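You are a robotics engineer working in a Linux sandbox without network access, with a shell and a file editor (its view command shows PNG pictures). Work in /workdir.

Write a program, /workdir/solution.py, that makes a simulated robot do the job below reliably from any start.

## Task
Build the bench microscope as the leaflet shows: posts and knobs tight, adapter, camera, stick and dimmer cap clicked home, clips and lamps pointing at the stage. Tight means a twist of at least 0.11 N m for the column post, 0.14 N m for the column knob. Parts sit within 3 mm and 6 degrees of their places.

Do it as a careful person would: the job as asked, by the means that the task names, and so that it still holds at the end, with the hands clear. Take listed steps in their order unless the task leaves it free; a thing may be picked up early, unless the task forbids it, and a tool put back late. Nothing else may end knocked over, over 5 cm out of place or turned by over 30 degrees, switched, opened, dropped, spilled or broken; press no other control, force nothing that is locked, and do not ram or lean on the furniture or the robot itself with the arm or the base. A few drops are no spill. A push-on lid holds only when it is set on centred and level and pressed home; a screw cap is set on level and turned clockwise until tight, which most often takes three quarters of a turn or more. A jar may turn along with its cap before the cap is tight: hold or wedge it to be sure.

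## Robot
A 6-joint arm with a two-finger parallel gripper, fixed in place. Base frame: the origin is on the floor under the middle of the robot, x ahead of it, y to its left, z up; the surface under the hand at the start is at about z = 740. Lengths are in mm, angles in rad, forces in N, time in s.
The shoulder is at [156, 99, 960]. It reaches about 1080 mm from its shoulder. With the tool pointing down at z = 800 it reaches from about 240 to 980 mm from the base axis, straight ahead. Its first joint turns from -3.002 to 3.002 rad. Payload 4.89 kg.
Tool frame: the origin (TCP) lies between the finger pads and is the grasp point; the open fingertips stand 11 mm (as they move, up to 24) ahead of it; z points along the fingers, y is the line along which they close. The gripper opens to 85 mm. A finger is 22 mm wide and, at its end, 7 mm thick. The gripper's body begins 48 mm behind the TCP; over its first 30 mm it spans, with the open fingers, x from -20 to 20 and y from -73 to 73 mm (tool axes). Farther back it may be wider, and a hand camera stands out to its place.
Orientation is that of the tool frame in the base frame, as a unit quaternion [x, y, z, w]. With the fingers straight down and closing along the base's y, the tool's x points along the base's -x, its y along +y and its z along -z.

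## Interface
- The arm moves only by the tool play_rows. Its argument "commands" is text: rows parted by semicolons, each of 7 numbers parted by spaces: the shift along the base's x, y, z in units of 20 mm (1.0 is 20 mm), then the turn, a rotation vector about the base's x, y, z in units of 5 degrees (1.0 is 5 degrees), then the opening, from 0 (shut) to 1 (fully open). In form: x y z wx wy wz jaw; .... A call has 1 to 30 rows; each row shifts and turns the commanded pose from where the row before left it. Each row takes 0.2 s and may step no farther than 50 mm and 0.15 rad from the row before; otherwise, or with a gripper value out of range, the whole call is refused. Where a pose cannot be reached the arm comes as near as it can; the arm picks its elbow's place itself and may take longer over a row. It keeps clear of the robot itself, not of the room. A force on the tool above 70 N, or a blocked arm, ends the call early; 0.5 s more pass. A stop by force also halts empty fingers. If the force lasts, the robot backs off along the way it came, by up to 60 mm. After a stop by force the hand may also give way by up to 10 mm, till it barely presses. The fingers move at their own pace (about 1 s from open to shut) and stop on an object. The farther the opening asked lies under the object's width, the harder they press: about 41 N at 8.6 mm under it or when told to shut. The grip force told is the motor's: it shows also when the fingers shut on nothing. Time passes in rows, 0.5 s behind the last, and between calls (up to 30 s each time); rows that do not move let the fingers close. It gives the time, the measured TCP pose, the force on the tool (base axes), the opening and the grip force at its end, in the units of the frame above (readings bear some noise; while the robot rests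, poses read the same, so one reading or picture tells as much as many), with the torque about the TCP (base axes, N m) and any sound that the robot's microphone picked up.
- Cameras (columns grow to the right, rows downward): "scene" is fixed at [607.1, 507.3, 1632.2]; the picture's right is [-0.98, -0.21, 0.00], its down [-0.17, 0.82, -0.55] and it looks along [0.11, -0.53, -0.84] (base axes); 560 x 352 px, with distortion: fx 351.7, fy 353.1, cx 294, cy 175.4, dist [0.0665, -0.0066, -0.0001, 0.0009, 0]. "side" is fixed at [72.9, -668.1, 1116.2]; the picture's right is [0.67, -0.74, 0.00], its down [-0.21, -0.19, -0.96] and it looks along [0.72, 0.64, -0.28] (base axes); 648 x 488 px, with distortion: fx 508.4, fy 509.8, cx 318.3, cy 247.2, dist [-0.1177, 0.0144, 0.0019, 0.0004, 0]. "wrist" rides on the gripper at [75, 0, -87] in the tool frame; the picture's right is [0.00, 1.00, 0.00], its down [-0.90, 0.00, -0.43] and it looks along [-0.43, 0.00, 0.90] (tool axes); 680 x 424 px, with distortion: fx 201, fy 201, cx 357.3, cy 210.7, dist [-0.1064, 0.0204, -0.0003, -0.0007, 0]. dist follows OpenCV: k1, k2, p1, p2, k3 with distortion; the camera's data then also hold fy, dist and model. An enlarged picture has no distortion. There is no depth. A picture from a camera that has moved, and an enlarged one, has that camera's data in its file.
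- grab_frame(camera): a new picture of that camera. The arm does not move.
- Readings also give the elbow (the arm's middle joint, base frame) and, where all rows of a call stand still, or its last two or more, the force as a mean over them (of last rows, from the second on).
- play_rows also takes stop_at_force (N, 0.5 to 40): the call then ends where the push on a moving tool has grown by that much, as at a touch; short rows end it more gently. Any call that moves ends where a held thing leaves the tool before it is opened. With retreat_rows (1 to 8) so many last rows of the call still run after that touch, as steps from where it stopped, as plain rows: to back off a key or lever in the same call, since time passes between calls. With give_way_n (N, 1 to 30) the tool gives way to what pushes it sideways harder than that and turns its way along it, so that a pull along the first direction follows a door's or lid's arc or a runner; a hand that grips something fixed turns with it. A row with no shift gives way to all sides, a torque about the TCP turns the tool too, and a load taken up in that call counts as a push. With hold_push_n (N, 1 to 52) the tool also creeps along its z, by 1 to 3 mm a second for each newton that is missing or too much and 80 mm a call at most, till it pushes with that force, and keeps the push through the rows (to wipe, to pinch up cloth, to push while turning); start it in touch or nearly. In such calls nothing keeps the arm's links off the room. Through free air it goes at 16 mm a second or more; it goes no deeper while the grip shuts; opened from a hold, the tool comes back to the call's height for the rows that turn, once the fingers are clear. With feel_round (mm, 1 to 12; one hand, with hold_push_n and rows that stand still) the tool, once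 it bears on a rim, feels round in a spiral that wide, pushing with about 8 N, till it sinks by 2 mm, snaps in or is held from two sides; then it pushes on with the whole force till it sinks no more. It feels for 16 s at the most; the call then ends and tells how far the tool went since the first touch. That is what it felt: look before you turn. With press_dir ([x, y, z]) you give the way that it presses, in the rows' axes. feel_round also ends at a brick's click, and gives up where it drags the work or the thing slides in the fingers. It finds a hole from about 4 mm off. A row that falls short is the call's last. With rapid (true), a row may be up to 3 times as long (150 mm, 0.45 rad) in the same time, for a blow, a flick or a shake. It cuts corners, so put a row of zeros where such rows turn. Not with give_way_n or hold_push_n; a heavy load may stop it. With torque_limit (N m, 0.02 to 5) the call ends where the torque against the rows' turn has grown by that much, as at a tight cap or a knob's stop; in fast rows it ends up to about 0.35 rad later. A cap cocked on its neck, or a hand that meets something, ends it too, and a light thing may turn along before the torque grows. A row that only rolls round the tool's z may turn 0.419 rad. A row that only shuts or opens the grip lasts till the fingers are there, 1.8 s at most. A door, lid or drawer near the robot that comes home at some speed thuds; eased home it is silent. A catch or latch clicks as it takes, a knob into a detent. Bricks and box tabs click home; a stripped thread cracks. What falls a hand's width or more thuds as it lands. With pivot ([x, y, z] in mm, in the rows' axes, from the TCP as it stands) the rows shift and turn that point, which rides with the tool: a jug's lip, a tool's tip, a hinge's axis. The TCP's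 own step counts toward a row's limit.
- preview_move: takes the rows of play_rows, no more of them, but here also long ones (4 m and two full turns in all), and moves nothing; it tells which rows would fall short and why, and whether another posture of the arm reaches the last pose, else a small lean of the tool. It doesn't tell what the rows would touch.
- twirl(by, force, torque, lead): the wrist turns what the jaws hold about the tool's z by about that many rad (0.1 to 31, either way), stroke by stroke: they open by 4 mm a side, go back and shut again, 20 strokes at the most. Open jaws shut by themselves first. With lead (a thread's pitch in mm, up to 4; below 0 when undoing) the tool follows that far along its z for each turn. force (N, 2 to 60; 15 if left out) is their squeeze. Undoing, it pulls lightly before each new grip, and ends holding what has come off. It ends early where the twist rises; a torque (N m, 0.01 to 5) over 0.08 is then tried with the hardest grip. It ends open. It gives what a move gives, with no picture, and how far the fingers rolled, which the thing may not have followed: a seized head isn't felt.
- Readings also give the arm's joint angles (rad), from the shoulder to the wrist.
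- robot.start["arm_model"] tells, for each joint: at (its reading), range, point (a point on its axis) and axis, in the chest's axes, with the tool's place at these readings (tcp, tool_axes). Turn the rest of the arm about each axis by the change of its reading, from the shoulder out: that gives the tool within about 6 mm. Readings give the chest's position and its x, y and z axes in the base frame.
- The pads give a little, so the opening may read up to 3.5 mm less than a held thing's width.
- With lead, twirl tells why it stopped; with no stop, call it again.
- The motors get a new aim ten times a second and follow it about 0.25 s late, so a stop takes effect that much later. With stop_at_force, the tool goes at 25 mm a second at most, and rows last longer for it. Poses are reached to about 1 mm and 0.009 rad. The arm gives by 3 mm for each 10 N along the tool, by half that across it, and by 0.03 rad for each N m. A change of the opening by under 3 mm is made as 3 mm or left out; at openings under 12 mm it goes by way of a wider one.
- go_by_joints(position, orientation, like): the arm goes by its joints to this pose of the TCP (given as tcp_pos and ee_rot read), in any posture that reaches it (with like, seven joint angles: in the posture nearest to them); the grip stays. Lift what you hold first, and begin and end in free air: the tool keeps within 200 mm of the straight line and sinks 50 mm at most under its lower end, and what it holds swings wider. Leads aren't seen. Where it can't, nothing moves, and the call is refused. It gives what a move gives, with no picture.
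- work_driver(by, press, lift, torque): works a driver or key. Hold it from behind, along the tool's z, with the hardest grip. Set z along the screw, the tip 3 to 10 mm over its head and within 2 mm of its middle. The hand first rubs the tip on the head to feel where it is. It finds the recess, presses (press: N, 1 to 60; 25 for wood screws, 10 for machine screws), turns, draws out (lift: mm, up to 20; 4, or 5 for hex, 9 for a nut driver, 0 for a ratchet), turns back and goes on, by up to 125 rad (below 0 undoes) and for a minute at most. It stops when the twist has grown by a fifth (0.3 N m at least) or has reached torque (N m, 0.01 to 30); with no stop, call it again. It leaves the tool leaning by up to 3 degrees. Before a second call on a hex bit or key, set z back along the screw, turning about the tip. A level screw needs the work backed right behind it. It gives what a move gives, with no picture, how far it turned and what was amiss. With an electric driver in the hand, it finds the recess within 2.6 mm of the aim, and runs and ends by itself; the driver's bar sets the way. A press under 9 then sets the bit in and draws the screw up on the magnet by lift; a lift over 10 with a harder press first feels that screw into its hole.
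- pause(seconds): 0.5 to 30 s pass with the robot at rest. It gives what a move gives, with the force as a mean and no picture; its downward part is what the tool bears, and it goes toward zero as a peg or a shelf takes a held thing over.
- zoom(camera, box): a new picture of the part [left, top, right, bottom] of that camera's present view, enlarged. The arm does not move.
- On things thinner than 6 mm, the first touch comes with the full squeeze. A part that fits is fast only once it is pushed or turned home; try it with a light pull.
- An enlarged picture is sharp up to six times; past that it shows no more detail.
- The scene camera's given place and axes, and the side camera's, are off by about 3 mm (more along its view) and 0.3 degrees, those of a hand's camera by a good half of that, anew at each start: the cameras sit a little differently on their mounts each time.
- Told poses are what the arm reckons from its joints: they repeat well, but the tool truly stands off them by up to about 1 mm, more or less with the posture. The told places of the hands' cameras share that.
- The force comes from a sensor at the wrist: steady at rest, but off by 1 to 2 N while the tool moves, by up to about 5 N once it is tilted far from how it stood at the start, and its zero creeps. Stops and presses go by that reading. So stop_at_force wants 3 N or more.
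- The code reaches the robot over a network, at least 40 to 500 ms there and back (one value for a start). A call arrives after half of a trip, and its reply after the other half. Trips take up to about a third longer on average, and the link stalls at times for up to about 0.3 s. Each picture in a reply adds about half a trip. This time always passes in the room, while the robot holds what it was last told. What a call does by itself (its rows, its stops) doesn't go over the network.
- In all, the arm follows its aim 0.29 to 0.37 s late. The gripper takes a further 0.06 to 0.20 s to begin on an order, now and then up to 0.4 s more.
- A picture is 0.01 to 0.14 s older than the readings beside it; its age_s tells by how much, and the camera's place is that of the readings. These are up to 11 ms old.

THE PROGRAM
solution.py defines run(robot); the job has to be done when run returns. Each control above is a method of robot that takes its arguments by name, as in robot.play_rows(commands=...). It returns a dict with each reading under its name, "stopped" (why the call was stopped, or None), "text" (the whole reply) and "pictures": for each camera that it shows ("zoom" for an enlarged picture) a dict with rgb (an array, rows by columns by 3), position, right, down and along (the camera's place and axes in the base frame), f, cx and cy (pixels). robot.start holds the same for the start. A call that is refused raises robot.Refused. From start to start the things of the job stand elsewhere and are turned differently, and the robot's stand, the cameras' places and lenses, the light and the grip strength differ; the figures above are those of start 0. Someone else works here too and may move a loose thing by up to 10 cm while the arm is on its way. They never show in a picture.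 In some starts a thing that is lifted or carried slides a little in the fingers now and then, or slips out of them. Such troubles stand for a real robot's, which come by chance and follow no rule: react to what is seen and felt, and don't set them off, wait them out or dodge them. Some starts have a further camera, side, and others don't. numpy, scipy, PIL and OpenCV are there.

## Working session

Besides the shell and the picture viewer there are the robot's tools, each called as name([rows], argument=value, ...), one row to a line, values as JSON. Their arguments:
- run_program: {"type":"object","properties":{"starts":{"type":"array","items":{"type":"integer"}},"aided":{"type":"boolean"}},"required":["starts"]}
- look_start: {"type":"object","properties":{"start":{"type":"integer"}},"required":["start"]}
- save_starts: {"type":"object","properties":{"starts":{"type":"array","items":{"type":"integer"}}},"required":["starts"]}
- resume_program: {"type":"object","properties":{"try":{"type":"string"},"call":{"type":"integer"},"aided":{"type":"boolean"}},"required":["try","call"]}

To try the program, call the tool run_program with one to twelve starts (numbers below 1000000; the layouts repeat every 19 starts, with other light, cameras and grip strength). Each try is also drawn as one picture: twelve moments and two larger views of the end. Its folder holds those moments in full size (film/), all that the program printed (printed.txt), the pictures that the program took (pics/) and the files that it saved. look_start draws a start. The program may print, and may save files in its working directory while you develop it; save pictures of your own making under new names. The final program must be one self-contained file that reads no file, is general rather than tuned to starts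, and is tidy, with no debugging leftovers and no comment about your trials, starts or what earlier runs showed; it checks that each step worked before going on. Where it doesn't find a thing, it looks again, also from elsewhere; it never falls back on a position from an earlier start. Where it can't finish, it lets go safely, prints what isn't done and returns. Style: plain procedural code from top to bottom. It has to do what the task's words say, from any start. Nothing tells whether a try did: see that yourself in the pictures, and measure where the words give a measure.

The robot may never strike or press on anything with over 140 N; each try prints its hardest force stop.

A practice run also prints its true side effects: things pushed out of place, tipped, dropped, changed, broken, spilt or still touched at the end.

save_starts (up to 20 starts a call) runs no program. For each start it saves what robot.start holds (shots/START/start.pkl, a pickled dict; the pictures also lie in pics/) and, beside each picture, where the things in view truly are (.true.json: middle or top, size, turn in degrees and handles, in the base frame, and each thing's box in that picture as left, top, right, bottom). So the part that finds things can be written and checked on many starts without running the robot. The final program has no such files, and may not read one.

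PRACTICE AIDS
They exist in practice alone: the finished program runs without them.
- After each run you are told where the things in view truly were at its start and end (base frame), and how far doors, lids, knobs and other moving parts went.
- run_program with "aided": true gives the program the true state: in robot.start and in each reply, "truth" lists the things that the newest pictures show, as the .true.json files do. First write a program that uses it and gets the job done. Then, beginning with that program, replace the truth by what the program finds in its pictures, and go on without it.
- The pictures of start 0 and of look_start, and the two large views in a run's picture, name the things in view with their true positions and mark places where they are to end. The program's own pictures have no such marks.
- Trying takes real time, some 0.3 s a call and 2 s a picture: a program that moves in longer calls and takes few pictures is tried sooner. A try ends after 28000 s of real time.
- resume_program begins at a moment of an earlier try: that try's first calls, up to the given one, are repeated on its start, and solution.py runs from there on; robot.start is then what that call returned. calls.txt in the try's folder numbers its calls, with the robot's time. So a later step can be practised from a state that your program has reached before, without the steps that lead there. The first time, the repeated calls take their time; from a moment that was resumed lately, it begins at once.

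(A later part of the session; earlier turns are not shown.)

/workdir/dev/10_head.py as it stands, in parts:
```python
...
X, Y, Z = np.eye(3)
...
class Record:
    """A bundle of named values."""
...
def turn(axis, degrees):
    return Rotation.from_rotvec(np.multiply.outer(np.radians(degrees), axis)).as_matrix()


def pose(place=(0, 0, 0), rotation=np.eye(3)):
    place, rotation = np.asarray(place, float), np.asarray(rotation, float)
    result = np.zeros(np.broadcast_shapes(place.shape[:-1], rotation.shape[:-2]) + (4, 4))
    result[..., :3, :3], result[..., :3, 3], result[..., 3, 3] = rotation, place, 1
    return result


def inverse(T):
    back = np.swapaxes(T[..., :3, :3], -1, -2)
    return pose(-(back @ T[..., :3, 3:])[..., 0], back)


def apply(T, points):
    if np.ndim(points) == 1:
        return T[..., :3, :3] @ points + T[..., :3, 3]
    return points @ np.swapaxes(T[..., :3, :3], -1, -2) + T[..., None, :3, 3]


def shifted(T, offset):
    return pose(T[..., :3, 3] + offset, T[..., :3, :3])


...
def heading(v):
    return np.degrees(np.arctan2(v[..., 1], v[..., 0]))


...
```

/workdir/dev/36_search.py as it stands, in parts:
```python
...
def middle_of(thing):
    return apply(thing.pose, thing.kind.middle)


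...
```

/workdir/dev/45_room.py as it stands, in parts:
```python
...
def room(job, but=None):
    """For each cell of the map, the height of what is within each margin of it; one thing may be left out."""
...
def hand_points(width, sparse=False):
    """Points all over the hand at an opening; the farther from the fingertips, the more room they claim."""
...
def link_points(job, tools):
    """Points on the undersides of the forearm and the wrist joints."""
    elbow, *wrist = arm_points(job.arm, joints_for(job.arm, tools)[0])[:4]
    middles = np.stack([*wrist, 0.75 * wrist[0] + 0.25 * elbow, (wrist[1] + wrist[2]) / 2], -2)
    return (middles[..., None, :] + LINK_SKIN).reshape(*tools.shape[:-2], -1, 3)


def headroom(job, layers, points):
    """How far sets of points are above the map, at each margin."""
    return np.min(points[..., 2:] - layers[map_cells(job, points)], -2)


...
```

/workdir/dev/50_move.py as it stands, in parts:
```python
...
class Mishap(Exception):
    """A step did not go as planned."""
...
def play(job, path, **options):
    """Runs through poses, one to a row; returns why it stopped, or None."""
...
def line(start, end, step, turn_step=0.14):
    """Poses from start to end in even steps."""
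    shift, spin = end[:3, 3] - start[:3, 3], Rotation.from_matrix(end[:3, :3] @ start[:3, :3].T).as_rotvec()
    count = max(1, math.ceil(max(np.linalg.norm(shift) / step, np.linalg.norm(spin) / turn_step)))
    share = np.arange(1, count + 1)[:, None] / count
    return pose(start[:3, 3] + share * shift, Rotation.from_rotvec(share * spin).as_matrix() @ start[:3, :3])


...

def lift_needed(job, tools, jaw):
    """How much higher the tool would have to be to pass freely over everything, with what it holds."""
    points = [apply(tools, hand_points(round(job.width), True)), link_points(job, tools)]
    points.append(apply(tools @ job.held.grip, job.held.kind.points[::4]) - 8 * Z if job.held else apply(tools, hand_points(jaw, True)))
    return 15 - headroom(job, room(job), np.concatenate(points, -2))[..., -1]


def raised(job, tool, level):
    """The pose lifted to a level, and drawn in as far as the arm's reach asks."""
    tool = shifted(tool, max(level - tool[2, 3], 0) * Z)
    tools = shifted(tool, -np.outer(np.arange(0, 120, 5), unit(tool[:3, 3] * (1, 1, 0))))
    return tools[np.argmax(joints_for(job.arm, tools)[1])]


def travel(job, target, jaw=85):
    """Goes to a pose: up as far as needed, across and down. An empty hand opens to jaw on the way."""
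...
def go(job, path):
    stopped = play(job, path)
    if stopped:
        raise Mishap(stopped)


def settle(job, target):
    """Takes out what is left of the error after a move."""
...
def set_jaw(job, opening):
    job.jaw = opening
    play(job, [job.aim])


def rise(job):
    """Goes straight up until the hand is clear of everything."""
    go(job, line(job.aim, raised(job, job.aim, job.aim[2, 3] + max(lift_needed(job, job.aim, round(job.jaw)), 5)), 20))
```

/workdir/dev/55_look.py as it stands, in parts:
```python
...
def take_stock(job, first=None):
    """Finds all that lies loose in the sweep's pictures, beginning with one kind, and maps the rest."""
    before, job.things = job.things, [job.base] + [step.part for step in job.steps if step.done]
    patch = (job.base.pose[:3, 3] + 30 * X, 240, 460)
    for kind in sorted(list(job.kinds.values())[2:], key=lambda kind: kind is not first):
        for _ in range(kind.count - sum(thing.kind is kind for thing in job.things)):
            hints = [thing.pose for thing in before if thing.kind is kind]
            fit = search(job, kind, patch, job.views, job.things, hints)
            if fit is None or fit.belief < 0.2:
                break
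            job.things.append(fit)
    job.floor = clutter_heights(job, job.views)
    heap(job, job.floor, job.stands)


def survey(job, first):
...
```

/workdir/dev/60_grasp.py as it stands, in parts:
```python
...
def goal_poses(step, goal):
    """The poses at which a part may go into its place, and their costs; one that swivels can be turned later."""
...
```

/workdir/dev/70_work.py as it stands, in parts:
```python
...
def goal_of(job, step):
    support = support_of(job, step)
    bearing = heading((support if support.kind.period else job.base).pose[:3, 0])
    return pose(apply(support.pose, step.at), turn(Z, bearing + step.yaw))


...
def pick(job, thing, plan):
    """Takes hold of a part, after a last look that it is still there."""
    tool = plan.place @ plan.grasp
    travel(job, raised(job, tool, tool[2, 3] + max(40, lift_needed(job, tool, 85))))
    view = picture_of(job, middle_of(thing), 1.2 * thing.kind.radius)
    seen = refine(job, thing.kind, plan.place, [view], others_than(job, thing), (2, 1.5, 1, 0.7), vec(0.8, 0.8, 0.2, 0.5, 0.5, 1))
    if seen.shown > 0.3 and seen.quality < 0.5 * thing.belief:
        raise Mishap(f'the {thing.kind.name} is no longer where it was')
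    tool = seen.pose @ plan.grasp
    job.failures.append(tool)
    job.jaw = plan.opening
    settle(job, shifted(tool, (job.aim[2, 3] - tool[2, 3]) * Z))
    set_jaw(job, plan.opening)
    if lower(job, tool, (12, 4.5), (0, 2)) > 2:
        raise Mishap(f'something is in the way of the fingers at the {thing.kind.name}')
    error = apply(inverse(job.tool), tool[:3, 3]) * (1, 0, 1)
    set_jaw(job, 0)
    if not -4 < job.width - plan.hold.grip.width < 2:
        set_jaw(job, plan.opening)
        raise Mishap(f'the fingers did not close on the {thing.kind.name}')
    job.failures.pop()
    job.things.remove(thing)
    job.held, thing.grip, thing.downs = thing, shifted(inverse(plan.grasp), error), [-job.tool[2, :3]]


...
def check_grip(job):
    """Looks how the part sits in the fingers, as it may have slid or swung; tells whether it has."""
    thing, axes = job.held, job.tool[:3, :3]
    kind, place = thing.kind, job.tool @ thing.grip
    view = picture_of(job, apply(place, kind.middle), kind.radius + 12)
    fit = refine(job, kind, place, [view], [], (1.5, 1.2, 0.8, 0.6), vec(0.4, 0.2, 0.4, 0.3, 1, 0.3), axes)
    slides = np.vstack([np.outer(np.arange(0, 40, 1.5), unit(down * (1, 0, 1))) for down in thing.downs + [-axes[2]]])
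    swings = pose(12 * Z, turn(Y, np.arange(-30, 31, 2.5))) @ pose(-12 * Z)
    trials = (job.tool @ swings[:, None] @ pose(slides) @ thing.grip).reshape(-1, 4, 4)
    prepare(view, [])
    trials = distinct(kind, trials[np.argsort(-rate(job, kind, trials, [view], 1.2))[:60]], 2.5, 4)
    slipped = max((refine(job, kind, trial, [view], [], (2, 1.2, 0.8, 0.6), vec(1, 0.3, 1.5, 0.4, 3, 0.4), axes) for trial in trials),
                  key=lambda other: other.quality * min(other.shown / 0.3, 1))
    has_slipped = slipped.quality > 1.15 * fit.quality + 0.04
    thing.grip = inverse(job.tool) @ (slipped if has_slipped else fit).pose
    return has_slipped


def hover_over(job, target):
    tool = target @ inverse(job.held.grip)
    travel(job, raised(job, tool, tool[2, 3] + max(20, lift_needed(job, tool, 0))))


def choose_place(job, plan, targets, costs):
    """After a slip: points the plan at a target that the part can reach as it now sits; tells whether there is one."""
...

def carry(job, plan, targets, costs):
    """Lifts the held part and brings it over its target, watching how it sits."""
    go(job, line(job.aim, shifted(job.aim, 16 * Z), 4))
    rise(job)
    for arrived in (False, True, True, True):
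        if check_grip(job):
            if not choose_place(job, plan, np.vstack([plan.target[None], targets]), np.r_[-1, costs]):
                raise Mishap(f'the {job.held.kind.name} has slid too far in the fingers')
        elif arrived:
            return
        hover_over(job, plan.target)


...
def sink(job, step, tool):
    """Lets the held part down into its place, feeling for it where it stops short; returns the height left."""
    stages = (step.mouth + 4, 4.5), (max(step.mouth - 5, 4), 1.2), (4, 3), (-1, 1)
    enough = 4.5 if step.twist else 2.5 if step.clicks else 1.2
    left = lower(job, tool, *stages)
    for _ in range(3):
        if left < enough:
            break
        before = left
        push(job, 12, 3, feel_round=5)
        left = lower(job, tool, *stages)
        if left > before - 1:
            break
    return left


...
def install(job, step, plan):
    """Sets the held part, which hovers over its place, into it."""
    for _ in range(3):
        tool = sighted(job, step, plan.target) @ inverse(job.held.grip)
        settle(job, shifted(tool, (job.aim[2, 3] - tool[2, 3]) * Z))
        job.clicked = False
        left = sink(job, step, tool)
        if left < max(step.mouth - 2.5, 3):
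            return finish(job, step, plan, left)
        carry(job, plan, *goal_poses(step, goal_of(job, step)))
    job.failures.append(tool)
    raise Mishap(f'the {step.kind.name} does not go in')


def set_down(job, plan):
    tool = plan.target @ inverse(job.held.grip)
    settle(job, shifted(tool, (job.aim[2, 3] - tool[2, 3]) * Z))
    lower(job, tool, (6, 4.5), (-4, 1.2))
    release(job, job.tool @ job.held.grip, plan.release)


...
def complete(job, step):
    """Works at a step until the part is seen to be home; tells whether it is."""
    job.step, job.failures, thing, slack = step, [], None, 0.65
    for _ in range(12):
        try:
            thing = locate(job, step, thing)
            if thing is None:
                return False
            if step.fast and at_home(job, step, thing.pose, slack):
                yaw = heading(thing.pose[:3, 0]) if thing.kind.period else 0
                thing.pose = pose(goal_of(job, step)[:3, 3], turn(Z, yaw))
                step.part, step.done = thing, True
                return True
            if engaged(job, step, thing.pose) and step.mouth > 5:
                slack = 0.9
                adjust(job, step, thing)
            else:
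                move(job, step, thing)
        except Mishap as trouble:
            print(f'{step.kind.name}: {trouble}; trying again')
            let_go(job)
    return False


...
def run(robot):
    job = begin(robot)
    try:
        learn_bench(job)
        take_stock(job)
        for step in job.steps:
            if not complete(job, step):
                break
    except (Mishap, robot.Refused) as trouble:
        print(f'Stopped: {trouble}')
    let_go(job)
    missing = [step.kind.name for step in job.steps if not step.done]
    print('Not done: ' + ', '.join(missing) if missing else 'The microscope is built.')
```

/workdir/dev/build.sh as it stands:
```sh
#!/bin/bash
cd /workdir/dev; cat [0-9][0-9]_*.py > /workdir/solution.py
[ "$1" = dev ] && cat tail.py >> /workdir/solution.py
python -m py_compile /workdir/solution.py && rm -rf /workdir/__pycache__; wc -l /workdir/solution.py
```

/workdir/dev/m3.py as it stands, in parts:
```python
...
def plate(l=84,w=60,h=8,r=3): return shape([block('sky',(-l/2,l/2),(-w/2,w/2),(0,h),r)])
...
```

```bash
cd /workdir/dev; export OMP_NUM_THREADS=1 OPENBLAS_NUM_THREADS=1
python - <<'E'
from ed import *
fn('50_move.py','lift_needed','''
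def lift_needed(job, tools, jaw, tallest=TALLEST):
    """How much higher the tool would have to be to pass over everything, and over the tallest part wherever it is."""
    points = [apply(tools, hand_points(round(job.width), True)), link_points(job, tools)]
    points.append(apply(tools @ job.held.grip, job.held.kind.points[::4]) - 3 * Z if job.held else apply(tools, hand_points(jaw, True)))
    points = np.concatenate(points, -2)
    return np.maximum(15 - headroom(job, room(job), points)[..., -1], job.table + tallest - points[..., 2].min(-1))
''')
ed('50_move.py',"""    if np.linalg.norm(target[:2, 3] - job.aim[:2, 3]) > 40:
        load = apply(path @ job.held.grip, job.held.kind.corners) if job.held else apply(path, 25 * Z[None])
        level = max(level, job.table + TALLEST + np.max(path[:, None, 2, 3] - load[..., 2]))
""","","TALLEST = 122","TALLEST = 125")
fn('50_move.py','settle','''
def hover(job, tool, jaw=85):
    """Goes to high over a pose."""
    travel(job, raised(job, tool, tool[2, 3] + max(lift_needed(job, tool, jaw), 30)), jaw)


def steer(job, tool, *heights):
    """Comes down over a pose by stages, each taking out the error that the last has left; tells whether the way was free."""
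    for height in heights:
        job.aim = job.tool
        if play(job, line(job.aim, shifted(tool, min(height, job.aim[2, 3] - tool[2, 3]) * Z), 4.5, 0.03), stop_at_force=4.5):
            return False
    return True


def come_down(job, tool, height):
    """Comes down from hovering, well in line before anything is near; tells whether the way was free."""
    clear = max(lift_needed(job, tool, round(job.jaw), 0), height + 8)
    if np.linalg.norm(job.tool[:2, 3] - tool[:2, 3]) > 6:
        go(job, line(job.aim, shifted(tool, max(clear, lift_needed(job, tool, round(job.jaw))) * Z), 10, 0.06))
    return steer(job, tool, clear, clear - 8, *[height] * int(clear > height + 9))


def lower(job, tool, *stages):
    """Goes straight down until it touches; each stage is a height over the pose and the mm per row till there."""
    for height, pace in stages:
        drop = job.aim[2, 3] - tool[2, 3] - height
        if drop > 0.3 and play(job, line(job.aim, shifted(job.aim, -drop * Z), pace), stop_at_force=4.5):
            break
    return job.tool[2, 3] - tool[2, 3]
''')
fn('70_work.py','lower','')
fn('70_work.py','hover_over','')
ed('70_work.py',"""    tool = plan.place @ plan.grasp
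    travel(job, raised(job, tool, tool[2, 3] + max(40, lift_needed(job, tool, 85))))
""","""    hover(job, plan.place @ plan.grasp)
""","""    job.jaw = plan.opening
    settle(job, shifted(tool, (job.aim[2, 3] - tool[2, 3]) * Z))
    set_jaw(job, plan.opening)
    if lower(job, tool, (12, 4.5), (0, 2)) > 2:
""","""    set_jaw(job, plan.opening)
    if not come_down(job, tool, 8) or lower(job, tool, (0, 2)) > 2:
""")
fn('70_work.py','carry','''
def carry(job, plan, targets, costs, height):
    """Lifts the held part and brings it to a height over its target, watching how it sits."""
    for _ in range(4):
        go(job, line(job.aim, shifted(job.aim, 16 * Z), 4))
        rise(job)
        if check_grip(job) or job.held.slid:
            if not choose_place(job, plan, np.vstack([plan.target[None], targets]), np.r_[-1, costs]):
                raise Mishap(f'the {job.held.kind.name} has slid too far in the fingers')
            job.held.slid = False
        hover(job, plan.target @ inverse(job.held.grip))
        free = come_down(job, plan.target @ inverse(job.held.grip), height)
        if not check_grip(job) and free:
            return
    raise Mishap(f'the {job.held.kind.name} cannot be brought to its place')
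''')
ed('70_work.py',"""    job.held, thing.grip, thing.downs = thing, shifted(inverse(plan.grasp), error), [-job.tool[2, :3]]
""","""    job.held, thing.grip, thing.downs, thing.slid = thing, shifted(inverse(plan.grasp), error), [-job.tool[2, :3]], False
""","""    thing.grip = inverse(job.tool) @ (slipped if has_slipped else fit).pose
    return has_slipped
""","""    thing.grip, thing.slid = inverse(job.tool) @ (slipped if has_slipped else fit).pose, thing.slid or has_slipped
    return thing.slid
""","if check_grip(job) or job.held.slid:","if check_grip(job):",
"""        settle(job, shifted(tool, (job.aim[2, 3] - tool[2, 3]) * Z))
        job.clicked = False
""","""        steer(job, tool, step.mouth + 10, step.mouth + 3)
        job.clicked = False
""","carry(job, plan, *goal_poses(step, goal_of(job, step)))","carry(job, plan, *goal_poses(step, goal_of(job, step)), step.mouth + 18)",
"""    tool = plan.target @ inverse(job.held.grip)
    settle(job, shifted(tool, (job.aim[2, 3] - tool[2, 3]) * Z))
    lower(job, tool, (6, 4.5), (-4, 1.2))
""","""    lower(job, plan.target @ inverse(job.held.grip), (6, 4.5), (-4, 1.2))
""","    carry(job, plan, targets, costs)\n","    carry(job, plan, targets, costs, step.mouth * direct + 18)\n",
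"""            hover_over(job, plan.target)
""","""            hover(job, plan.target @ inverse(job.held.grip))
            come_down(job, plan.target @ inverse(job.held.grip), 18)
""","stages = (step.mouth + 4, 4.5), (max(step.mouth - 5, 4), 1.2), (4, 3), (-1, 1)","stages = (max(step.mouth - 5, 4), 1.2), (4, 3), (-1, 1)",
"2.5 if step.clicks","3 if step.clicks")
ed('55_look.py',"""    for plate in things_of(job, 'stage plate'):
        if not things_of(job, 'stand') and abs(middle_of(plate)[2] - job.slabs[0].pose[2, 3] - 12) < 3:
            under = pose(middle_of(plate) - 12 * Z, turn(Z, heading(plate.pose[:3, 0])))
            job.things.append(Record(kind=job.kinds['stand'], pose=under, belief=0))
""","","""            job.things.append(fit)
""","""            job.things.append(fit)
            if kind.name == 'stage plate' and abs(middle_of(fit)[2] - job.slabs[0].pose[2, 3] - 12) < 3:
                under = pose(middle_of(fit) - 12 * Z, turn(Z, heading(fit.pose[:3, 0])))
                job.things.append(Record(kind=job.kinds['stand'], pose=under, belief=0))
""")
ed('70_work.py',"""            if not complete(job, step):
                break
""","""            if not complete(job, step) and step.kind.name not in ('stage clip', 'side lamp', 'dimmer cap', 'monitor'):
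                break
""","for _ in range(12):","for _ in range(7):")
E
./build.sh dev
```

```text
1762 /workdir/solution.py
```

run_program(starts=[1,3,4,12])

```text
start 1: the program ran to its end; ended at 1762 s after 855 calls; force stops 0; side effects: none; picture: runs/013_start1/film.png
truly, at the start (base frame, mm): stage plate middle [550.0, 93.0, 760.0], turned -88.0 degrees; stage clip middle [487.0, 243.0, 755.0], turned -41.0 degrees; spacer tube middle [809.0, 24.0, 777.0], turned 4.0 degrees; stage clip middle [545.0, 146.0, 753.0], turned 107.0 degrees; spacer tube middle [466.0, 143.0, 777.0], turned -127.0 degrees; lens arm middle [708.0, 108.0, 765.0], turned -90.0 degrees; ring light middle [683.0, -230.0, 764.0], turned 93.0 degrees; zoom lens middle [564.0, -218.0, 790.0], turned -19.0 degrees; small monitor middle [747.0, -232.0, 787.0], turned -90.0 degrees; side lamp middle [645.0, -304.0, 784.0], turned 87.0 degrees; side lamp middle [681.0, -340.0, 784.0], turned 101.0 degrees; column post middle [755.0, 250.0, 800.0], turned 180.0 degrees; column post middle [755.0, 206.0, 800.0], turned 180.0 degrees; column knob middle [602.0, 259.0, 760.0], turned 131.0 degrees; column knob middle [601.0, 170.0, 760.0], turned -61.0 degrees; mount adapter middle [591.0, -353.0, 759.0], turned 79.0 degrees
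truly, at the end (base frame, mm): stage plate middle [602.0, -71.0, 770.0], turned 90.0 degrees; stage clip middle [484.0, 246.0, 754.0], turned -32.0 degrees; spacer tube middle [688.0, -101.0, 803.0], turned -13.0 degrees; stage clip middle [545.0, 147.0, 753.0], turned 107.0 degrees; spacer tube middle [688.0, -41.0, 803.0], turned -128.0 degrees; lens arm middle [639.0, -55.0, 856.0], turned -91.0 degrees; ring light middle [601.0, -69.0, 854.0], turned 75.0 degrees; zoom lens middle [601.0, -69.0, 868.0], turned 44.0 degrees; small monitor middle [747.0, -232.0, 787.0], turned -90.0 degrees; side lamp middle [649.0, -144.0, 790.0], turned 123.0 degrees; side lamp middle [649.0, 1.0, 790.0], turned -124.0 degrees; column post middle [688.0, -101.0, 819.0], turned 131.0 degrees; column post middle [688.0, -41.0, 819.0], turned 173.0 degrees; column knob middle [688.0, -101.0, 872.0], turned 103.0 degrees; column knob middle [688.0, -41.0, 872.0], turned -53.0 degrees; mount adapter middle [653.0, -83.0, 871.0], turned -2.0 degrees
stage clip: there is no room to take the stage clip; trying again
stage clip: there is no room to take the stage clip; trying again
stage clip: there is no room to take the stage clip; trying again
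stage clip: there is no room to take the stage clip; trying again
stage clip: there is no room to take the stage clip; trying again
stage clip: there is no room to take the stage clip; trying again
stage clip: there is no room to take the stage clip; trying again
stage clip: there is no room to take the stage clip; trying again
stage clip: there is no room to take the stage clip; trying again
stage clip: there is no room to take the stage clip; trying again
stage clip: there is no room to take the stage clip; trying again
stage clip: there is no room to take the stage clip; trying again
stage clip: there is no room to take the stage clip; trying again
stage clip: there is no room to take the stage clip; trying again
Not done: stage clip, stage clip, adapter, camera, monitor, stick

start 3: the program ran to its end; ended at 881 s after 482 calls; force stops 0; side effects: none; picture: runs/013_start3/film.png
truly, at the start (base frame, mm): stage plate middle [550.0, 193.0, 760.0], turned -88.0 degrees; stage clip middle [489.0, 365.0, 751.0], turned -73.0 degrees; spacer tube middle [686.0, 323.0, 785.0], turned 24.0 degrees; stage clip middle [481.0, 302.0, 752.0], turned 161.0 degrees; spacer tube middle [483.0, 81.0, 785.0], turned 132.0 degrees; lens arm middle [708.0, 208.0, 765.0], turned -90.0 degrees; ring light middle [655.0, -120.0, 764.0], turned -90.0 degrees; zoom lens middle [819.0, -129.0, 782.0], turned -78.0 degrees; small monitor middle [747.0, -132.0, 787.0], turned -90.0 degrees; side lamp middle [712.0, -211.0, 784.0], turned -77.0 degrees; side lamp middle [796.0, -250.0, 776.0], turned -157.0 degrees; column post middle [755.0, 350.0, 800.0], turned -180.0 degrees; column post middle [755.0, 306.0, 800.0], turned -180.0 degrees; column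 knob middle [619.0, 373.0, 760.0], turned 48.0 degrees; column knob middle [620.0, 286.0, 760.0], turned -180.0 degrees; mount adapter middle [655.0, -277.0, 759.0], turned -180.0 degrees
truly, at the end (base frame, mm): stage plate middle [638.0, 23.0, 773.0], turned -89.0 degrees; stage clip middle [490.0, 365.0, 751.0], turned -72.0 degrees; spacer tube middle [687.0, 323.0, 785.0], turned 24.0 degrees; stage clip middle [482.0, 302.0, 752.0], turned 161.0 degrees; spacer tube middle [484.0, 81.0, 785.0], turned 132.0 degrees; lens arm middle [709.0, 208.0, 765.0], turned -90.0 degrees; ring light middle [656.0, -120.0, 764.0], turned -90.0 degrees; zoom lens middle [819.0, -129.0, 782.0], turned -78.0 degrees; small monitor middle [748.0, -132.0, 787.0], turned -90.0 degrees; side lamp middle [712.0, -212.0, 784.0], turned -77.0 degrees; side lamp middle [796.0, -250.0, 776.0], turned -157.0 degrees; column post middle [756.0, 350.0, 800.0], turned 180.0 degrees; column post middle [756.0, 306.0, 800.0], turned 180.0 degrees; column knob middle [620.0, 373.0, 760.0], turned 48.0 degrees; column knob middle [621.0, 286.0, 760.0], turned 180.0 degrees; mount adapter middle [656.0, -277.0, 759.0], turned 180.0 degrees
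Not done: dimmer cap, stage plate, stage clip, stage clip, column post, column post, spacer tube, spacer tube, side lamp, side lamp, lens arm, column knob, column knob, ring light, zoom lens, adapter, camera, monitor, stick

start 4: the program ran to its end; ended at 2401 s after 1206 calls; force stops 0; side effects: none; picture: runs/013_start4/film.png
truly, at the start (base frame, mm): stage plate middle [550.0, 143.0, 760.0], turned -88.0 degrees; stage clip middle [562.0, 310.0, 753.0], turned 127.0 degrees; spacer tube middle [667.0, 341.0, 777.0], turned -89.0 degrees; stage clip middle [483.0, 273.0, 754.0], turned 71.0 degrees; spacer tube middle [489.0, 67.0, 785.0], turned 129.0 degrees; lens arm middle [708.0, 158.0, 765.0], turned -90.0 degrees; ring light middle [786.0, -45.0, 764.0], turned 91.0 degrees; zoom lens middle [639.0, -196.0, 790.0], turned 129.0 degrees; small monitor middle [747.0, -182.0, 787.0], turned -90.0 degrees; side lamp middle [802.0, -206.0, 776.0], turned -68.0 degrees; side lamp middle [785.0, -349.0, 784.0], turned -47.0 degrees; column post middle [755.0, 300.0, 800.0], turned 180.0 degrees; column post middle [755.0, 256.0, 800.0], turned 180.0 degrees; column knob middle [620.0, 296.0, 760.0], turned 180.0 degrees; column knob middle [704.0, 267.0, 760.0], turned -75.0 degrees; mount adapter middle [646.0, -311.0, 759.0], turned -34.0 degrees
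truly, at the end (base frame, mm): stage plate middle [603.0, -23.0, 770.0], turned -90.0 degrees; stage clip middle [578.0, -280.0, 753.0], turned -86.0 degrees; spacer tube middle [690.0, 8.0, 803.0], turned -135.0 degrees; stage clip middle [482.0, 271.0, 753.0], turned 65.0 degrees; spacer tube middle [690.0, -53.0, 803.0], turned 112.0 degrees; lens arm middle [640.0, -9.0, 854.0], turned -90.0 degrees; ring light middle [787.0, -45.0, 764.0], turned 92.0 degrees; zoom lens middle [640.0, -196.0, 790.0], turned 129.0 degrees; small monitor middle [748.0, -182.0, 787.0], turned -90.0 degrees; side lamp middle [651.0, -95.0, 790.0], turned 126.0 degrees; side lamp middle [650.0, 48.0, 790.0], turned -122.0 degrees; column post middle [690.0, -53.0, 819.0], turned 123.0 degrees; column post middle [689.0, 7.0, 819.0], turned 154.0 degrees; column knob middle [620.0, 296.0, 760.0], turned -180.0 degrees; column knob middle [704.0, 267.0, 760.0], turned -75.0 degrees; mount adapter middle [647.0, -311.0, 759.0], turned -34.0 degrees
stage clip: something is in the way of the fingers at the stage clip; trying again
stage clip: something is in the way of the fingers at the stage clip; trying again
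stage clip: something is in the way of the fingers at the stage clip; trying again
stage clip: something is in the way of the fingers at the stage clip; trying again
stage clip: something is in the way of the fingers at the stage clip; trying again
stage clip: something is in the way of the fingers at the stage clip; trying again
stage clip: something is in the way of the fingers at the stage clip; trying again
stage clip: something is in the way of the fingers at the stage clip; trying again
stage clip: something is in the way of the fingers at the stage clip; trying again
stage clip: something is in the way of the fingers at the stage clip; trying again
stage clip: something is in the way of the fingers at the stage clip; trying again
stage clip: something is in the way of the fingers at the stage clip; trying again
stage clip: something is in the way of the fingers at the stage clip; trying again
side lamp: the side lamp cannot be brought to its place; trying again
side lamp: the side lamp cannot be brought to its place; trying again
side lamp: the side lamp cannot be brought to its place; trying again
side lamp: the side lamp cannot be brought to its place; trying again
side lamp: the side lamp cannot be brought to its place; trying again
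side lamp: the side lamp cannot be brought to its place; trying again
Not done: dimmer cap, stage clip, stage clip, side lamp, lens arm, column knob, column knob, ring light, zoom lens, adapter, camera, monitor, stick

start 12: the program ran to its end; ended at 932 s after 497 calls; force stops 0; side effects: none; picture: runs/013_start12/film.png
truly, at the start (base frame, mm): stage plate middle [600.0, 43.0, 760.0], turned -88.0 degrees; stage clip middle [590.0, 188.0, 767.0], turned 0.0 degrees; spacer tube middle [528.0, 239.0, 777.0], turned -77.0 degrees; stage clip middle [570.0, 108.0, 753.0], turned 143.0 degrees; spacer tube middle [875.0, 112.0, 777.0], turned -144.0 degrees; lens arm middle [758.0, 58.0, 765.0], turned -90.0 degrees; ring light middle [820.0, -162.0, 764.0], turned -138.0 degrees; zoom lens middle [705.0, -305.0, 790.0], turned 41.0 degrees; small monitor middle [797.0, -282.0, 787.0], turned -90.0 degrees; side lamp middle [849.0, -372.0, 776.0], turned -107.0 degrees; side lamp middle [761.0, -430.0, 784.0], turned -160.0 degrees; column post middle [805.0, 200.0, 800.0], turned 180.0 degrees; column post middle [805.0, 156.0, 800.0], turned 180.0 degrees; column knob middle [687.0, 213.0, 760.0], turned 46.0 degrees; column knob middle [642.0, 146.0, 760.0], turned -69.0 degrees; mount adapter middle [650.0, -423.0, 759.0], turned -17.0 degrees
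truly, at the end (base frame, mm): stage plate middle [693.0, -126.0, 773.0], turned -88.0 degrees; stage clip middle [591.0, 187.0, 767.0], turned 0.0 degrees; spacer tube middle [528.0, 239.0, 777.0], turned -77.0 degrees; stage clip middle [571.0, 107.0, 753.0], turned 143.0 degrees; spacer tube middle [875.0, 112.0, 777.0], turned -144.0 degrees; lens arm middle [759.0, 57.0, 765.0], turned -90.0 degrees; ring light middle [821.0, -163.0, 764.0], turned -138.0 degrees; zoom lens middle [706.0, -306.0, 790.0], turned 41.0 degrees; small monitor middle [798.0, -283.0, 787.0], turned -90.0 degrees; side lamp middle [849.0, -372.0, 776.0], turned -107.0 degrees; side lamp middle [761.0, -431.0, 784.0], turned -160.0 degrees; column post middle [806.0, 199.0, 800.0], turned 180.0 degrees; column post middle [806.0, 155.0, 800.0], turned 180.0 degrees; column knob middle [688.0, 212.0, 760.0], turned 46.0 degrees; column knob middle [643.0, 145.0, 760.0], turned -69.0 degrees; mount adapter middle [651.0, -424.0, 759.0], turned -17.0 degrees
stage plate: stopped in row 5: the held thing left the tool; the commanded pose is now the measured one; trying again
Not done: dimmer cap, stage plate, stage clip, stage clip, column post, column post, spacer tube, spacer tube, side lamp, side lamp, lens arm, column knob, column knob, ring light, zoom lens, adapter, camera, monitor, stick
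```

```bash
cd /workdir/runs; cat > /workdir/dev/lg.sh <<'E'
#!/bin/bash
# lg.sh RUN 'step regex' [max lines]
awk -v pat="$2" '/== STEP/{on=($0 ~ pat)} on||pat==""' /workdir/runs/$1/log.txt | sed -E "s/play_rows \{'stop_at_force': 4.5\}/T/; s/play_rows \{'hold_push_n': ([0-9]+), 'feel_round': [0-9]+\}/FEEL\1/; s/play_rows \{'hold_push_n': ([0-9]+)\}/PUSH\1/; s/stopped in row [0-9]+: //; s/TOUCH; the comm[a-z ]*//; s/it sank and bears again[a-z ,]*/sank/; s/ +/ /g; s/ \[\]$//; s/^ ?[0-9]+ c/c/" | cut -c1-${4:-170} | head -${3:-60}
E
chmod +x /workdir/dev/lg.sh; for s in 1 3 4 12; do grep -E "STOCK|END|cal " 013_start$s/log.txt | cut -c1-330 | sed -n '2,3p;$p'; done; /workdir/dev/lg.sh 013_start3 'cap|plate' 70
```

```text
  92 c60 p30 cal 0.84 [619.9 -72.2 766.5] [ 1.1  1.3 -1. ]
  92 c60 p30 STOCK cpu 25 arm:0.70 plate:0.76 stand:0.00 camera:0.57 monitor:0.65 light:0.69 lens:0.60 tube:0.82 tube:0.81 adapter:0.68 cap:0.76 knob:0.76 knob:0.75 stick:0.64 rack:0.80 rack:0.78 lamp:0.66 lamp:0.62 post:0.57 post:0.55 clip:0.49 clip:0.45 peg:0.55 peg:0.53 MISSING []
1762 c855 p284 END cpu 80
  86 c60 p30 cal 0.43 [620.4  28.5 763.5] [ 0.4  1.8 -4.1]
  86 c60 p30 STOCK cpu 24 arm:0.67 plate:0.71 stand:0.00 camera:0.58 monitor:0.66 light:0.63 lens:0.54 tube:0.75 tube:0.74 adapter:0.64 cap:0.72 knob:0.66 knob:0.64 stick:0.63 rack:0.74 rack:0.70 post:0.60 post:0.54 clip:0.78 clip:0.50 peg:0.48 MISSING ['side lamp', 'peg']
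 881 c482 p112 END cpu 39
  92 c60 p30 cal 0.84 [619.7 -22.8 766.2] [-0.7 -1.7 -1. ]
  92 c60 p30 STOCK cpu 26 arm:0.71 plate:0.75 stand:0.00 camera:0.55 monitor:0.62 light:0.71 lens:0.60 tube:0.77 tube:0.50 adapter:0.70 cap:0.77 knob:0.67 knob:0.66 stick:0.61 rack:0.76 rack:0.74 lamp:0.64 lamp:0.62 post:0.57 post:0.55 clip:0.59 clip:0.23 peg:0.53 peg:0.49 MISSING []
2401 c1206 p315 END cpu 76
  90 c60 p30 cal 0.45 [ 670.1 -122.6  765.5] [-0.9  2.   2.1]
  90 c60 p30 STOCK cpu 26 arm:0.66 plate:0.72 stand:0.00 camera:0.46 monitor:0.65 light:0.63 lens:0.63 tube:0.75 tube:0.48 adapter:0.66 cap:0.76 knob:0.64 knob:0.63 stick:0.62 rack:0.72 lamp:0.58 post:0.57 post:0.47 clip:0.78 clip:0.52 peg:0.51 peg:0.49 MISSING ['clip rack', 'side lamp']
 932 c497 p130 END cpu 54
c60 p30 == STEP dimmer cap cpu 28
c66 p33 inspect True 0.55 (-147.2 -219.7 -19.4 t24 y1) moved 1.8 
c66 p33 plan 0.5s cost 3.6 w22 lean 0 open 32/32 tilt 24/0 at [ 0. 0. 28.3] to (71.4 62.1 0.0 t0 y0)
c74 p34 picked w 22.0 last look q0.80 s1.00 [ 0.1 -0.2 0.1] err [0.1 0. 0.6]
c77 p35 grip ok w 22.0 0.58 0.32 0.30 0.28 0.40 [-0.3 0.1 -0.2] [-0. -0. 0.]
c81 p36 grip ok w 22.0 0.89 0.19 0.24 0.26 0.49 [-0.1 0.1 0. ] [-0. -0.1 0. ]
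c82 p37 sighted e0.37 s0.44 [0.1 0. 0. ]
c87 p37 T [71.6 62. 30. ] F [-0.7, 0.3, 0.7] w 22.0
c87 p37 sink left 1.3 off [ 0.3 -0. ] F [-0.7 0.3 0.7]
c88 p37 PUSH24 [71.7 62. 29.7] F [-4.3, 0.7, 22.7] w 22.0
c89 p37 PUSH36 [72.5 62.1 26.5] F [-6.7, 4.1, 34.5] w 22.0
c90 p37 PUSH50 [72.7 62.1 26.5] F [-10.1, 0.9, 50.2] w 22.0
c91 p37 PUSH1 [71.2 61.9 26.5] F [-0.8, 0.2, 2.4] w 22.0
c91 p37 fasten False
c98 p39 inspect True 0.72 (71.4 62.1 2.2 t1 y-4) moved 1.0 misfit 0.1 2.2 0.8 0.0
c98 p39 plan 0.5s cost 3.3 w22 lean 0 open 32/32 tilt 1/1 at [ 0. 0. 28.3] to (71.4 62.1 0.0 t1 y-0)
c106 p40 picked w 22.0 last look q0.76 s1.00 [-0.9 0.2 0. ] err [-0. 0. -0.4]
c107 p40 T [70.1 62.4 30.2] F [-0.4, 0.2, 0.9] w 22.0
c107 p40 sink left 2.4 off [-0.9 0.4] F [-0.4 0.2 0.9]
c108 p40 PUSH24 [70.2 62.4 30.1] F [-6.3, 0.6, 23.6] w 22.0
c109 p40 PUSH36 [71.4 62.1 26.6] F [-7.0, 0.1, 33.5] w 22.0
c110 p40 PUSH50 [71.8 62.1 26.6] F [-11.2, -1.3, 50.4] w 22.0
c111 p40 PUSH1 [70.6 62.3 26.4] F [-0.6, 0.0, 0.6] w 22.0
c111 p40 fasten False
c118 p42 inspect True 0.79 (71.1 62.7 1.5 t0 y-9) moved 1.2 misfit 0.7 1.5 0.4 0.0
c118 p42 plan 0.5s cost 3.3 w22 lean 0 open 32/32 tilt 0/0 at [ 0. 0. 29.5] to (71.1 62.7 0.0 t0 y-0)
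c126 p43 picked w 22.0 last look q0.78 s1.00 [-0.6 -0.2 0. ] err [-0.6 0. -0.2]
c127 p43 T [69.8 61.9 30.7] F [-0.4, 0.1, 0.6] w 22.0
c127 p43 sink left 1.4 off [-0.6 -0.6] F [-0.4 0.1 0.6]
c128 p43 PUSH24 [69.9 61.9 30.7] F [-6.3, 0.7, 23.0] w 22.0
c129 p43 PUSH36 [71.3 62. 26.5] F [-7.0, -1.7, 33.5] w 22.0
c130 p43 PUSH50 [71.5 61.8 26.5] F [-11.2, 4.6, 47.7] w 22.0
c131 p43 PUSH1 [70.9 61.9 26.6] F [-0.7, 0.0, 0.4] w 22.0
c131 p43 fasten False
c138 p45 inspect True 0.75 (70.6 61.9 2.8 t1 y0) moved 1.4 misfit 0.8 2.8 1.1 0.0
c138 p45 plan 0.6s cost 4.5 w22 lean 0 open 32/32 tilt 1/1 at [ 0. 0. 29.5] to (70.6 61.9 0.0 t1 y0)
c146 p46 picked w 22.0 last look q0.77 s1.00 [-0.5 0.4 0. ] err [-0. 0. -0.2]
c147 p46 T [69.6 62.4 32.2] F [-0.4, -0.4, 1.2] w 22.0
c147 p46 sink left 2.9 off [-0.6 0.1] F [-0.4 -0.4 1.2]
c148 p46 PUSH24 [69.8 62.4 32.2] F [-6.5, -0.2, 23.7] w 22.0
c149 p46 PUSH36 [70.8 62.6 27.3] F [-5.4, 0.6, 29.7] w 22.0
c150 p46 PUSH50 [71. 62.3 26.5] F [-10.8, 0.7, 49.1] w 22.0
c151 p46 PUSH1 [69.8 62.5 26.8] F [-0.2, 0.7, 1.0] w 22.0
c151 p46 fasten False
c158 p48 inspect True 0.73 (69.9 62.2 2.0 t1 y-5) moved 0.9 misfit 1.5 2.0 1.1 0.0
c158 p48 plan 0.4s cost 3.3 w22 lean 0 open 32/32 tilt 1/1 at [ 0. 0. 28.3] to (69.9 62.2 0.0 t1 y0)
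c166 p49 picked w 22.0 last look q0.73 s1.00 [-0.8 0.6 0. ] err [-0.3 0. -0.3]
c167 p49 T [68.3 62.3 30.1] F [-1.0, 0.7, 1.0] w 22.0
c167 p49 sink left 2.2 off [-0.8 -0. ] F [-1. 0.7 1. ]
c168 p49 PUSH24 [68.5 62.4 30. ] F [-6.8, 0.7, 23.7] w 22.0
c169 p49 PUSH36 [69.8 62.2 26.7] F [-7.2, 2.0, 34.9] w 22.0
c170 p49 PUSH50 [70.2 62.2 26.7] F [-8.5, 1.4, 49.6] w 22.0
c171 p49 PUSH1 [69.2 62.6 26.9] F [-0.9, 0.4, 0.7] w 22.0
c171 p49 fasten False
c178 p51 inspect True 0.71 (69.5 62.6 2.2 t1 y5) moved 0.6 misfit 1.9 2.2 1.4 0.0
c178 p51 plan 0.5s cost 3.3 w22 lean 0 open 32/32 tilt 1/1 at [ 0. 0. 29.5] to (69.5 62.6 0.0 t1 y-0)
c186 p52 picked w 21.7 last look q0.68 s1.00 [-0.6 0.5 0. ] err [-0.2 0. 0.3]
c187 p52 T [68.2 63.5 32.2] F [0.0, 0.1, 0.6] w 21.7
c187 p52 sink left 2.5 off [-0.5 1.2] F [0. 0.1 0.6]
c188 p52 PUSH24 [68.3 63.5 32.1] F [-5.8, 0.2, 23.0] w 21.7
c189 p52 PUSH36 [69.4 63.7 27. ] F [-5.8, 1.9, 31.0] w 21.7
c190 p52 PUSH50 [69.7 63.7 26.9] F [-7.8, -0.7, 51.6] w 21.7
c191 p52 PUSH1 [68.2 63.6 26.8] F [-1.0, 0.0, 0.9] w 21.7
c191 p52 fasten False
c198 p54 inspect True 0.63 (68.3 64.7 2.0 t1 y-5) moved 1.2 misfit 4.0 2.0 1.0 0.0
c198 p54 plan 1.0s cost 3.9 w22 lean 0 open 32/32 tilt 1/0 at [ 0. 0. 28.3] to (71.4 62.1 0.0 t0 y0)
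c206 p55 picked w 21.7 last look q0.70 s1.00 [-0.6 -0.1 0. ] err [-0. 0. 0.2]
c209 p56 grip ok w 21.7 0.84 0.57 0.48 0.49 0.43 [0. 0.1 0.3] [ 0. -0.2 0. ]
c213 p57 grip ok w 21.7 0.85 0.33 0.36 0.51 0.33 [-0. 0.1 0.2] [ 0. -0.2 0. ]
c214 p58 sighted e0.34 s0.45 [0.8 0.1 0. ]
```

```bash
cd /workdir/runs; stat -c '%y %n' 013_start4/replies.pkl 013_start4/pics/000_scene.png 013_start4/stock1.pkl 013_start1/log.txt 013_start3/log.txt | cut -c12-19,36-; /workdir/dev/lg.sh 013_start1 'cap|plate|post|tube' 100 | grep -v "^c[0-9]* p[0-9]* plan"
```

```text
03:29:12 013_start4/replies.pkl
00:00:00 013_start4/pics/000_scene.png
02:37:38 013_start4/stock1.pkl
03:14:32 013_start1/log.txt
03:04:30 013_start3/log.txt
c60 p30 == STEP dimmer cap cpu 30
c66 p33 inspect True 0.65 (-79.8 -231.7 -16.9 t1 y10) moved 0.8 
c74 p34 picked w 21.8 last look q0.75 s1.00 [-0.3 -0.3 0.1] err [-0.3 0. 0.3]
c77 p35 grip ok w 21.8 0.74 0.56 0.36 0.38 0.49 [ 0.2 -0. 0.1] [-0. 0.2 -0. ]
c81 p36 grip ok w 21.8 0.82 0.31 0.45 0.33 0.30 [ 0.1 0. -0. ] [-0. 0.1 0. ]
c82 p37 sighted e0.78 s0.50 [ 0.2 -0.2 0. ]
c85 p37 T [-71.6 -61.8 39.5] F [-0.4, -0.2, -0.2] w 21.8
c86 p37 FEEL12 [-72.3 -62.6 32.8] F [0.5, 0.2, 0.9] w 21.8 sank[[-0.7, -0.5, 0.3]]
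c87 p37 T [-72.3 -62.6 32.8] F [0.2, -0.3, 0.2] w 21.8
c87 p37 sink left 2.9 off [-1. -0.5] F [ 0.2 -0.3 0.2]
c88 p37 PUSH24 [-71.7 -62.4 32.1] F [-4.4, 2.4, 23.4] w 21.8
c89 p37 PUSH36 [-71.6 -62. 31.2] F [-3.4, 4.9, 35.9] w 21.8 ['snap']
c90 p37 PUSH1 [-71.6 -62. 31.3] F [1.0, -0.2, -0.1] w 21.8
c90 p37 fasten True
c98 p39 inspect True 0.78 (-71.8 -61.9 1.2 t1 y-36) moved 1.4 misfit 0.4 1.2 0.6 0.0
c98 p39 == STEP stage plate cpu 31
c104 p42 inspect True 0.80 (-69.9 165.4 -2.8 t180 y-178) moved 0.5 
c112 p43 picked w 60.1 last look q0.88 s1.00 [0.8 0.1 0. ] err [ 0.1 0. -0. ]
c115 p44 grip ok w 60.1 0.82 0.80 0.61 0.45 0.35 [-0.1 0. -0.1] [-0.1 -0.2 0.2]
c119 p45 grip ok w 60.1 0.86 0.49 0.44 0.86 0.62 [-0.1 0.1 -0. ] [-0.1 0.5 0. ]
c120 p46 sighted e0.79 s0.39 [ 0.1 -0.5 0. ]
c124 p46 T [ 8.5 -0.4 24.1] F [0.0, -0.1, 0.0] w 60.1
c125 p46 FEEL12 [ 7.6 0.4 22.5] F [-0.1, -0.5, 0.2] w 60.1 sank[[-0.9, 0.8, -1.2]]
c126 p46 sink left -0.3 off [-0.7 0.7] F [-0.1 -0.3 -0.4]
c133 p48 inspect True 0.89 (-17.7 0.7 7.7 t180 y-0) moved 0.9 misfit 0.7 -0.3 0.4 -0.1
c231 p90 == STEP column post cpu 39
c237 p93 inspect True 0.66 (135.4 322.2 -18.1 t0 y22) moved 0.2 
c245 p94 picked w 16.0 last look q0.54 s1.00 [-0. -0. -0.] err [ 0.7 0. -0.2]
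c248 p95 grip ok w 16.0 0.69 0.41 0.44 0.38 0.39 [-0.1 0.1 0. ] [ 0.3 -0.3 0. ]
c253 p96 grip ok w 16.0 0.66 0.37 0.46 0.44 0.48 [-0.1 0. -0.1] [-0.1 0.3 -0. ]
c254 p97 sighted e0.87 s0.49 [ 0.4 -0. 0. ]
c259 p97 T [ 68.9 -30.3 91. ] F [0.1, -0.1, -2.5] w 16.0
c259 p97 sink left 3.4 off [0. 0.1] F [ 0.1 -0.1 -2.5]
c260 p97 twirl {'by': 30, 'torque': 0.16, 'lead': 1} [ 68.5 -30. 88.9] F [0.3, -0.5, -0.2] w 25.0 [18.5]
c261 p97 twirl {'by': 30, 'torque': 0.16, 'lead': 1} [ 68.7 -30.1 89.2] F [0.2, -0.6, -0.3] w 25.0 the twist at the wrist rose to the torque asked for [0.14]
c261 p97 fasten True
c268 p99 inspect True 0.72 (68.5 -29.9 0.2 t0 y-54) moved 0.4 misfit 0.6 0.2 0.1 0.0
c268 p99 == STEP column post cpu 40
c274 p102 inspect True 0.62 (135.6 278.0 -18.0 t0 y-3) moved 0.3 
c282 p103 picked w 16.0 last look q0.54 s1.00 [-0. 0.1 0. ] err [-0.2 0. -0.3]
c285 p104 grip ok w 16.0 0.69 0.59 0.45 0.52 0.59 [-0.1 -0. -0. ] [ 0.1 -0.1 -0. ]
c289 p105 grip ok w 16.0 0.68 0.36 0.49 0.39 0.45 [0. 0.1 0. ] [-0. -0.2 0. ]
c290 p106 sighted e0.89 s0.46 [0.3 0. 0. ]
c295 p106 T [68.1 29.9 90.7] F [0.1, -0.6, -2.4] w 16.0
c295 p106 sink left 3.1 off [-0.1 0. ] F [ 0.1 -0.6 -2.4]
c296 p106 twirl {'by': 30, 'torque': 0.16, 'lead': 1} [68. 30.3 88.9] F [-0.2, -0.5, -0.1] w 25.0 [18.326]
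c297 p106 twirl {'by': 30, 'torque': 0.16, 'lead': 1} [67.6 30.4 89.1] F [0.2, -0.3, -0.2] w 25.0 the twist at the wrist rose to the torque asked for [0.314]
c297 p106 fasten True
c304 p108 inspect True 0.67 (68.5 30.2 -0.1 t0 y-18) moved 0.3 misfit 0.6 -0.1 0.2 0.0
c304 p108 == STEP spacer tube cpu 40
c310 p111 inspect True 0.77 (189.3 96.3 48.3 t180 y6) moved 0.5 
c318 p112 picked w 25.7 last look q0.84 s1.00 [-0.1 -0.2 -0. ] err [-0.6 0. 0.2]
c321 p113 grip ok w 25.7 0.89 0.29 0.28 0.32 0.24 [0. 0. 0.1] [-0. -0.1 0. ]
c326 p114 grip ok w 25.7 0.85 0.35 0.34 0.33 0.87 [ 0.1 -0.2 0. ] [-0. 0.1 0. ]
c327 p115 sighted e0.89 s0.40 [0.1 0.3 0. ]
c332 p115 sink left 0.1 off [-0.1 0.3] F [-0.4 -0.9 0.7]
c339 p117 inspect True 0.89 (68.4 -29.0 73.9 t180 y-11) moved 0.6 misfit 1.1 -0.1 0.1 0.0
c339 p117 == STEP spacer tube cpu 42
c345 p120 inspect True 0.77 (-153.7 215.3 48.0 t180 y-3) moved 0.4 
c353 p121 picked w 25.7 last look q0.85 s1.00 [ 0.3 -0.2 -0. ] err [-0.4 0. 0. ]
c356 p122 grip ok w 25.7 0.88 0.34 0.33 0.35 0.34 [-0.1 -0. 0. ] [-0.1 -0.5 -0. ]
c361 p123 grip ok w 25.7 0.89 0.33 0.37 0.40 0.32 [-0.1 -0. -0.1] [-0. -0. -0.]
c362 p124 sighted e0.88 s0.46 [0.3 0.1 0. ]
c367 p124 sink left 0.2 off [ 0.1 -0.2] F [-0.2 -0.4 2.3]
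c374 p126 inspect True 0.87 (67.9 30.6 74.1 t180 y0) moved 0.6 misfit 0.5 0.1 0.1 0.0
```

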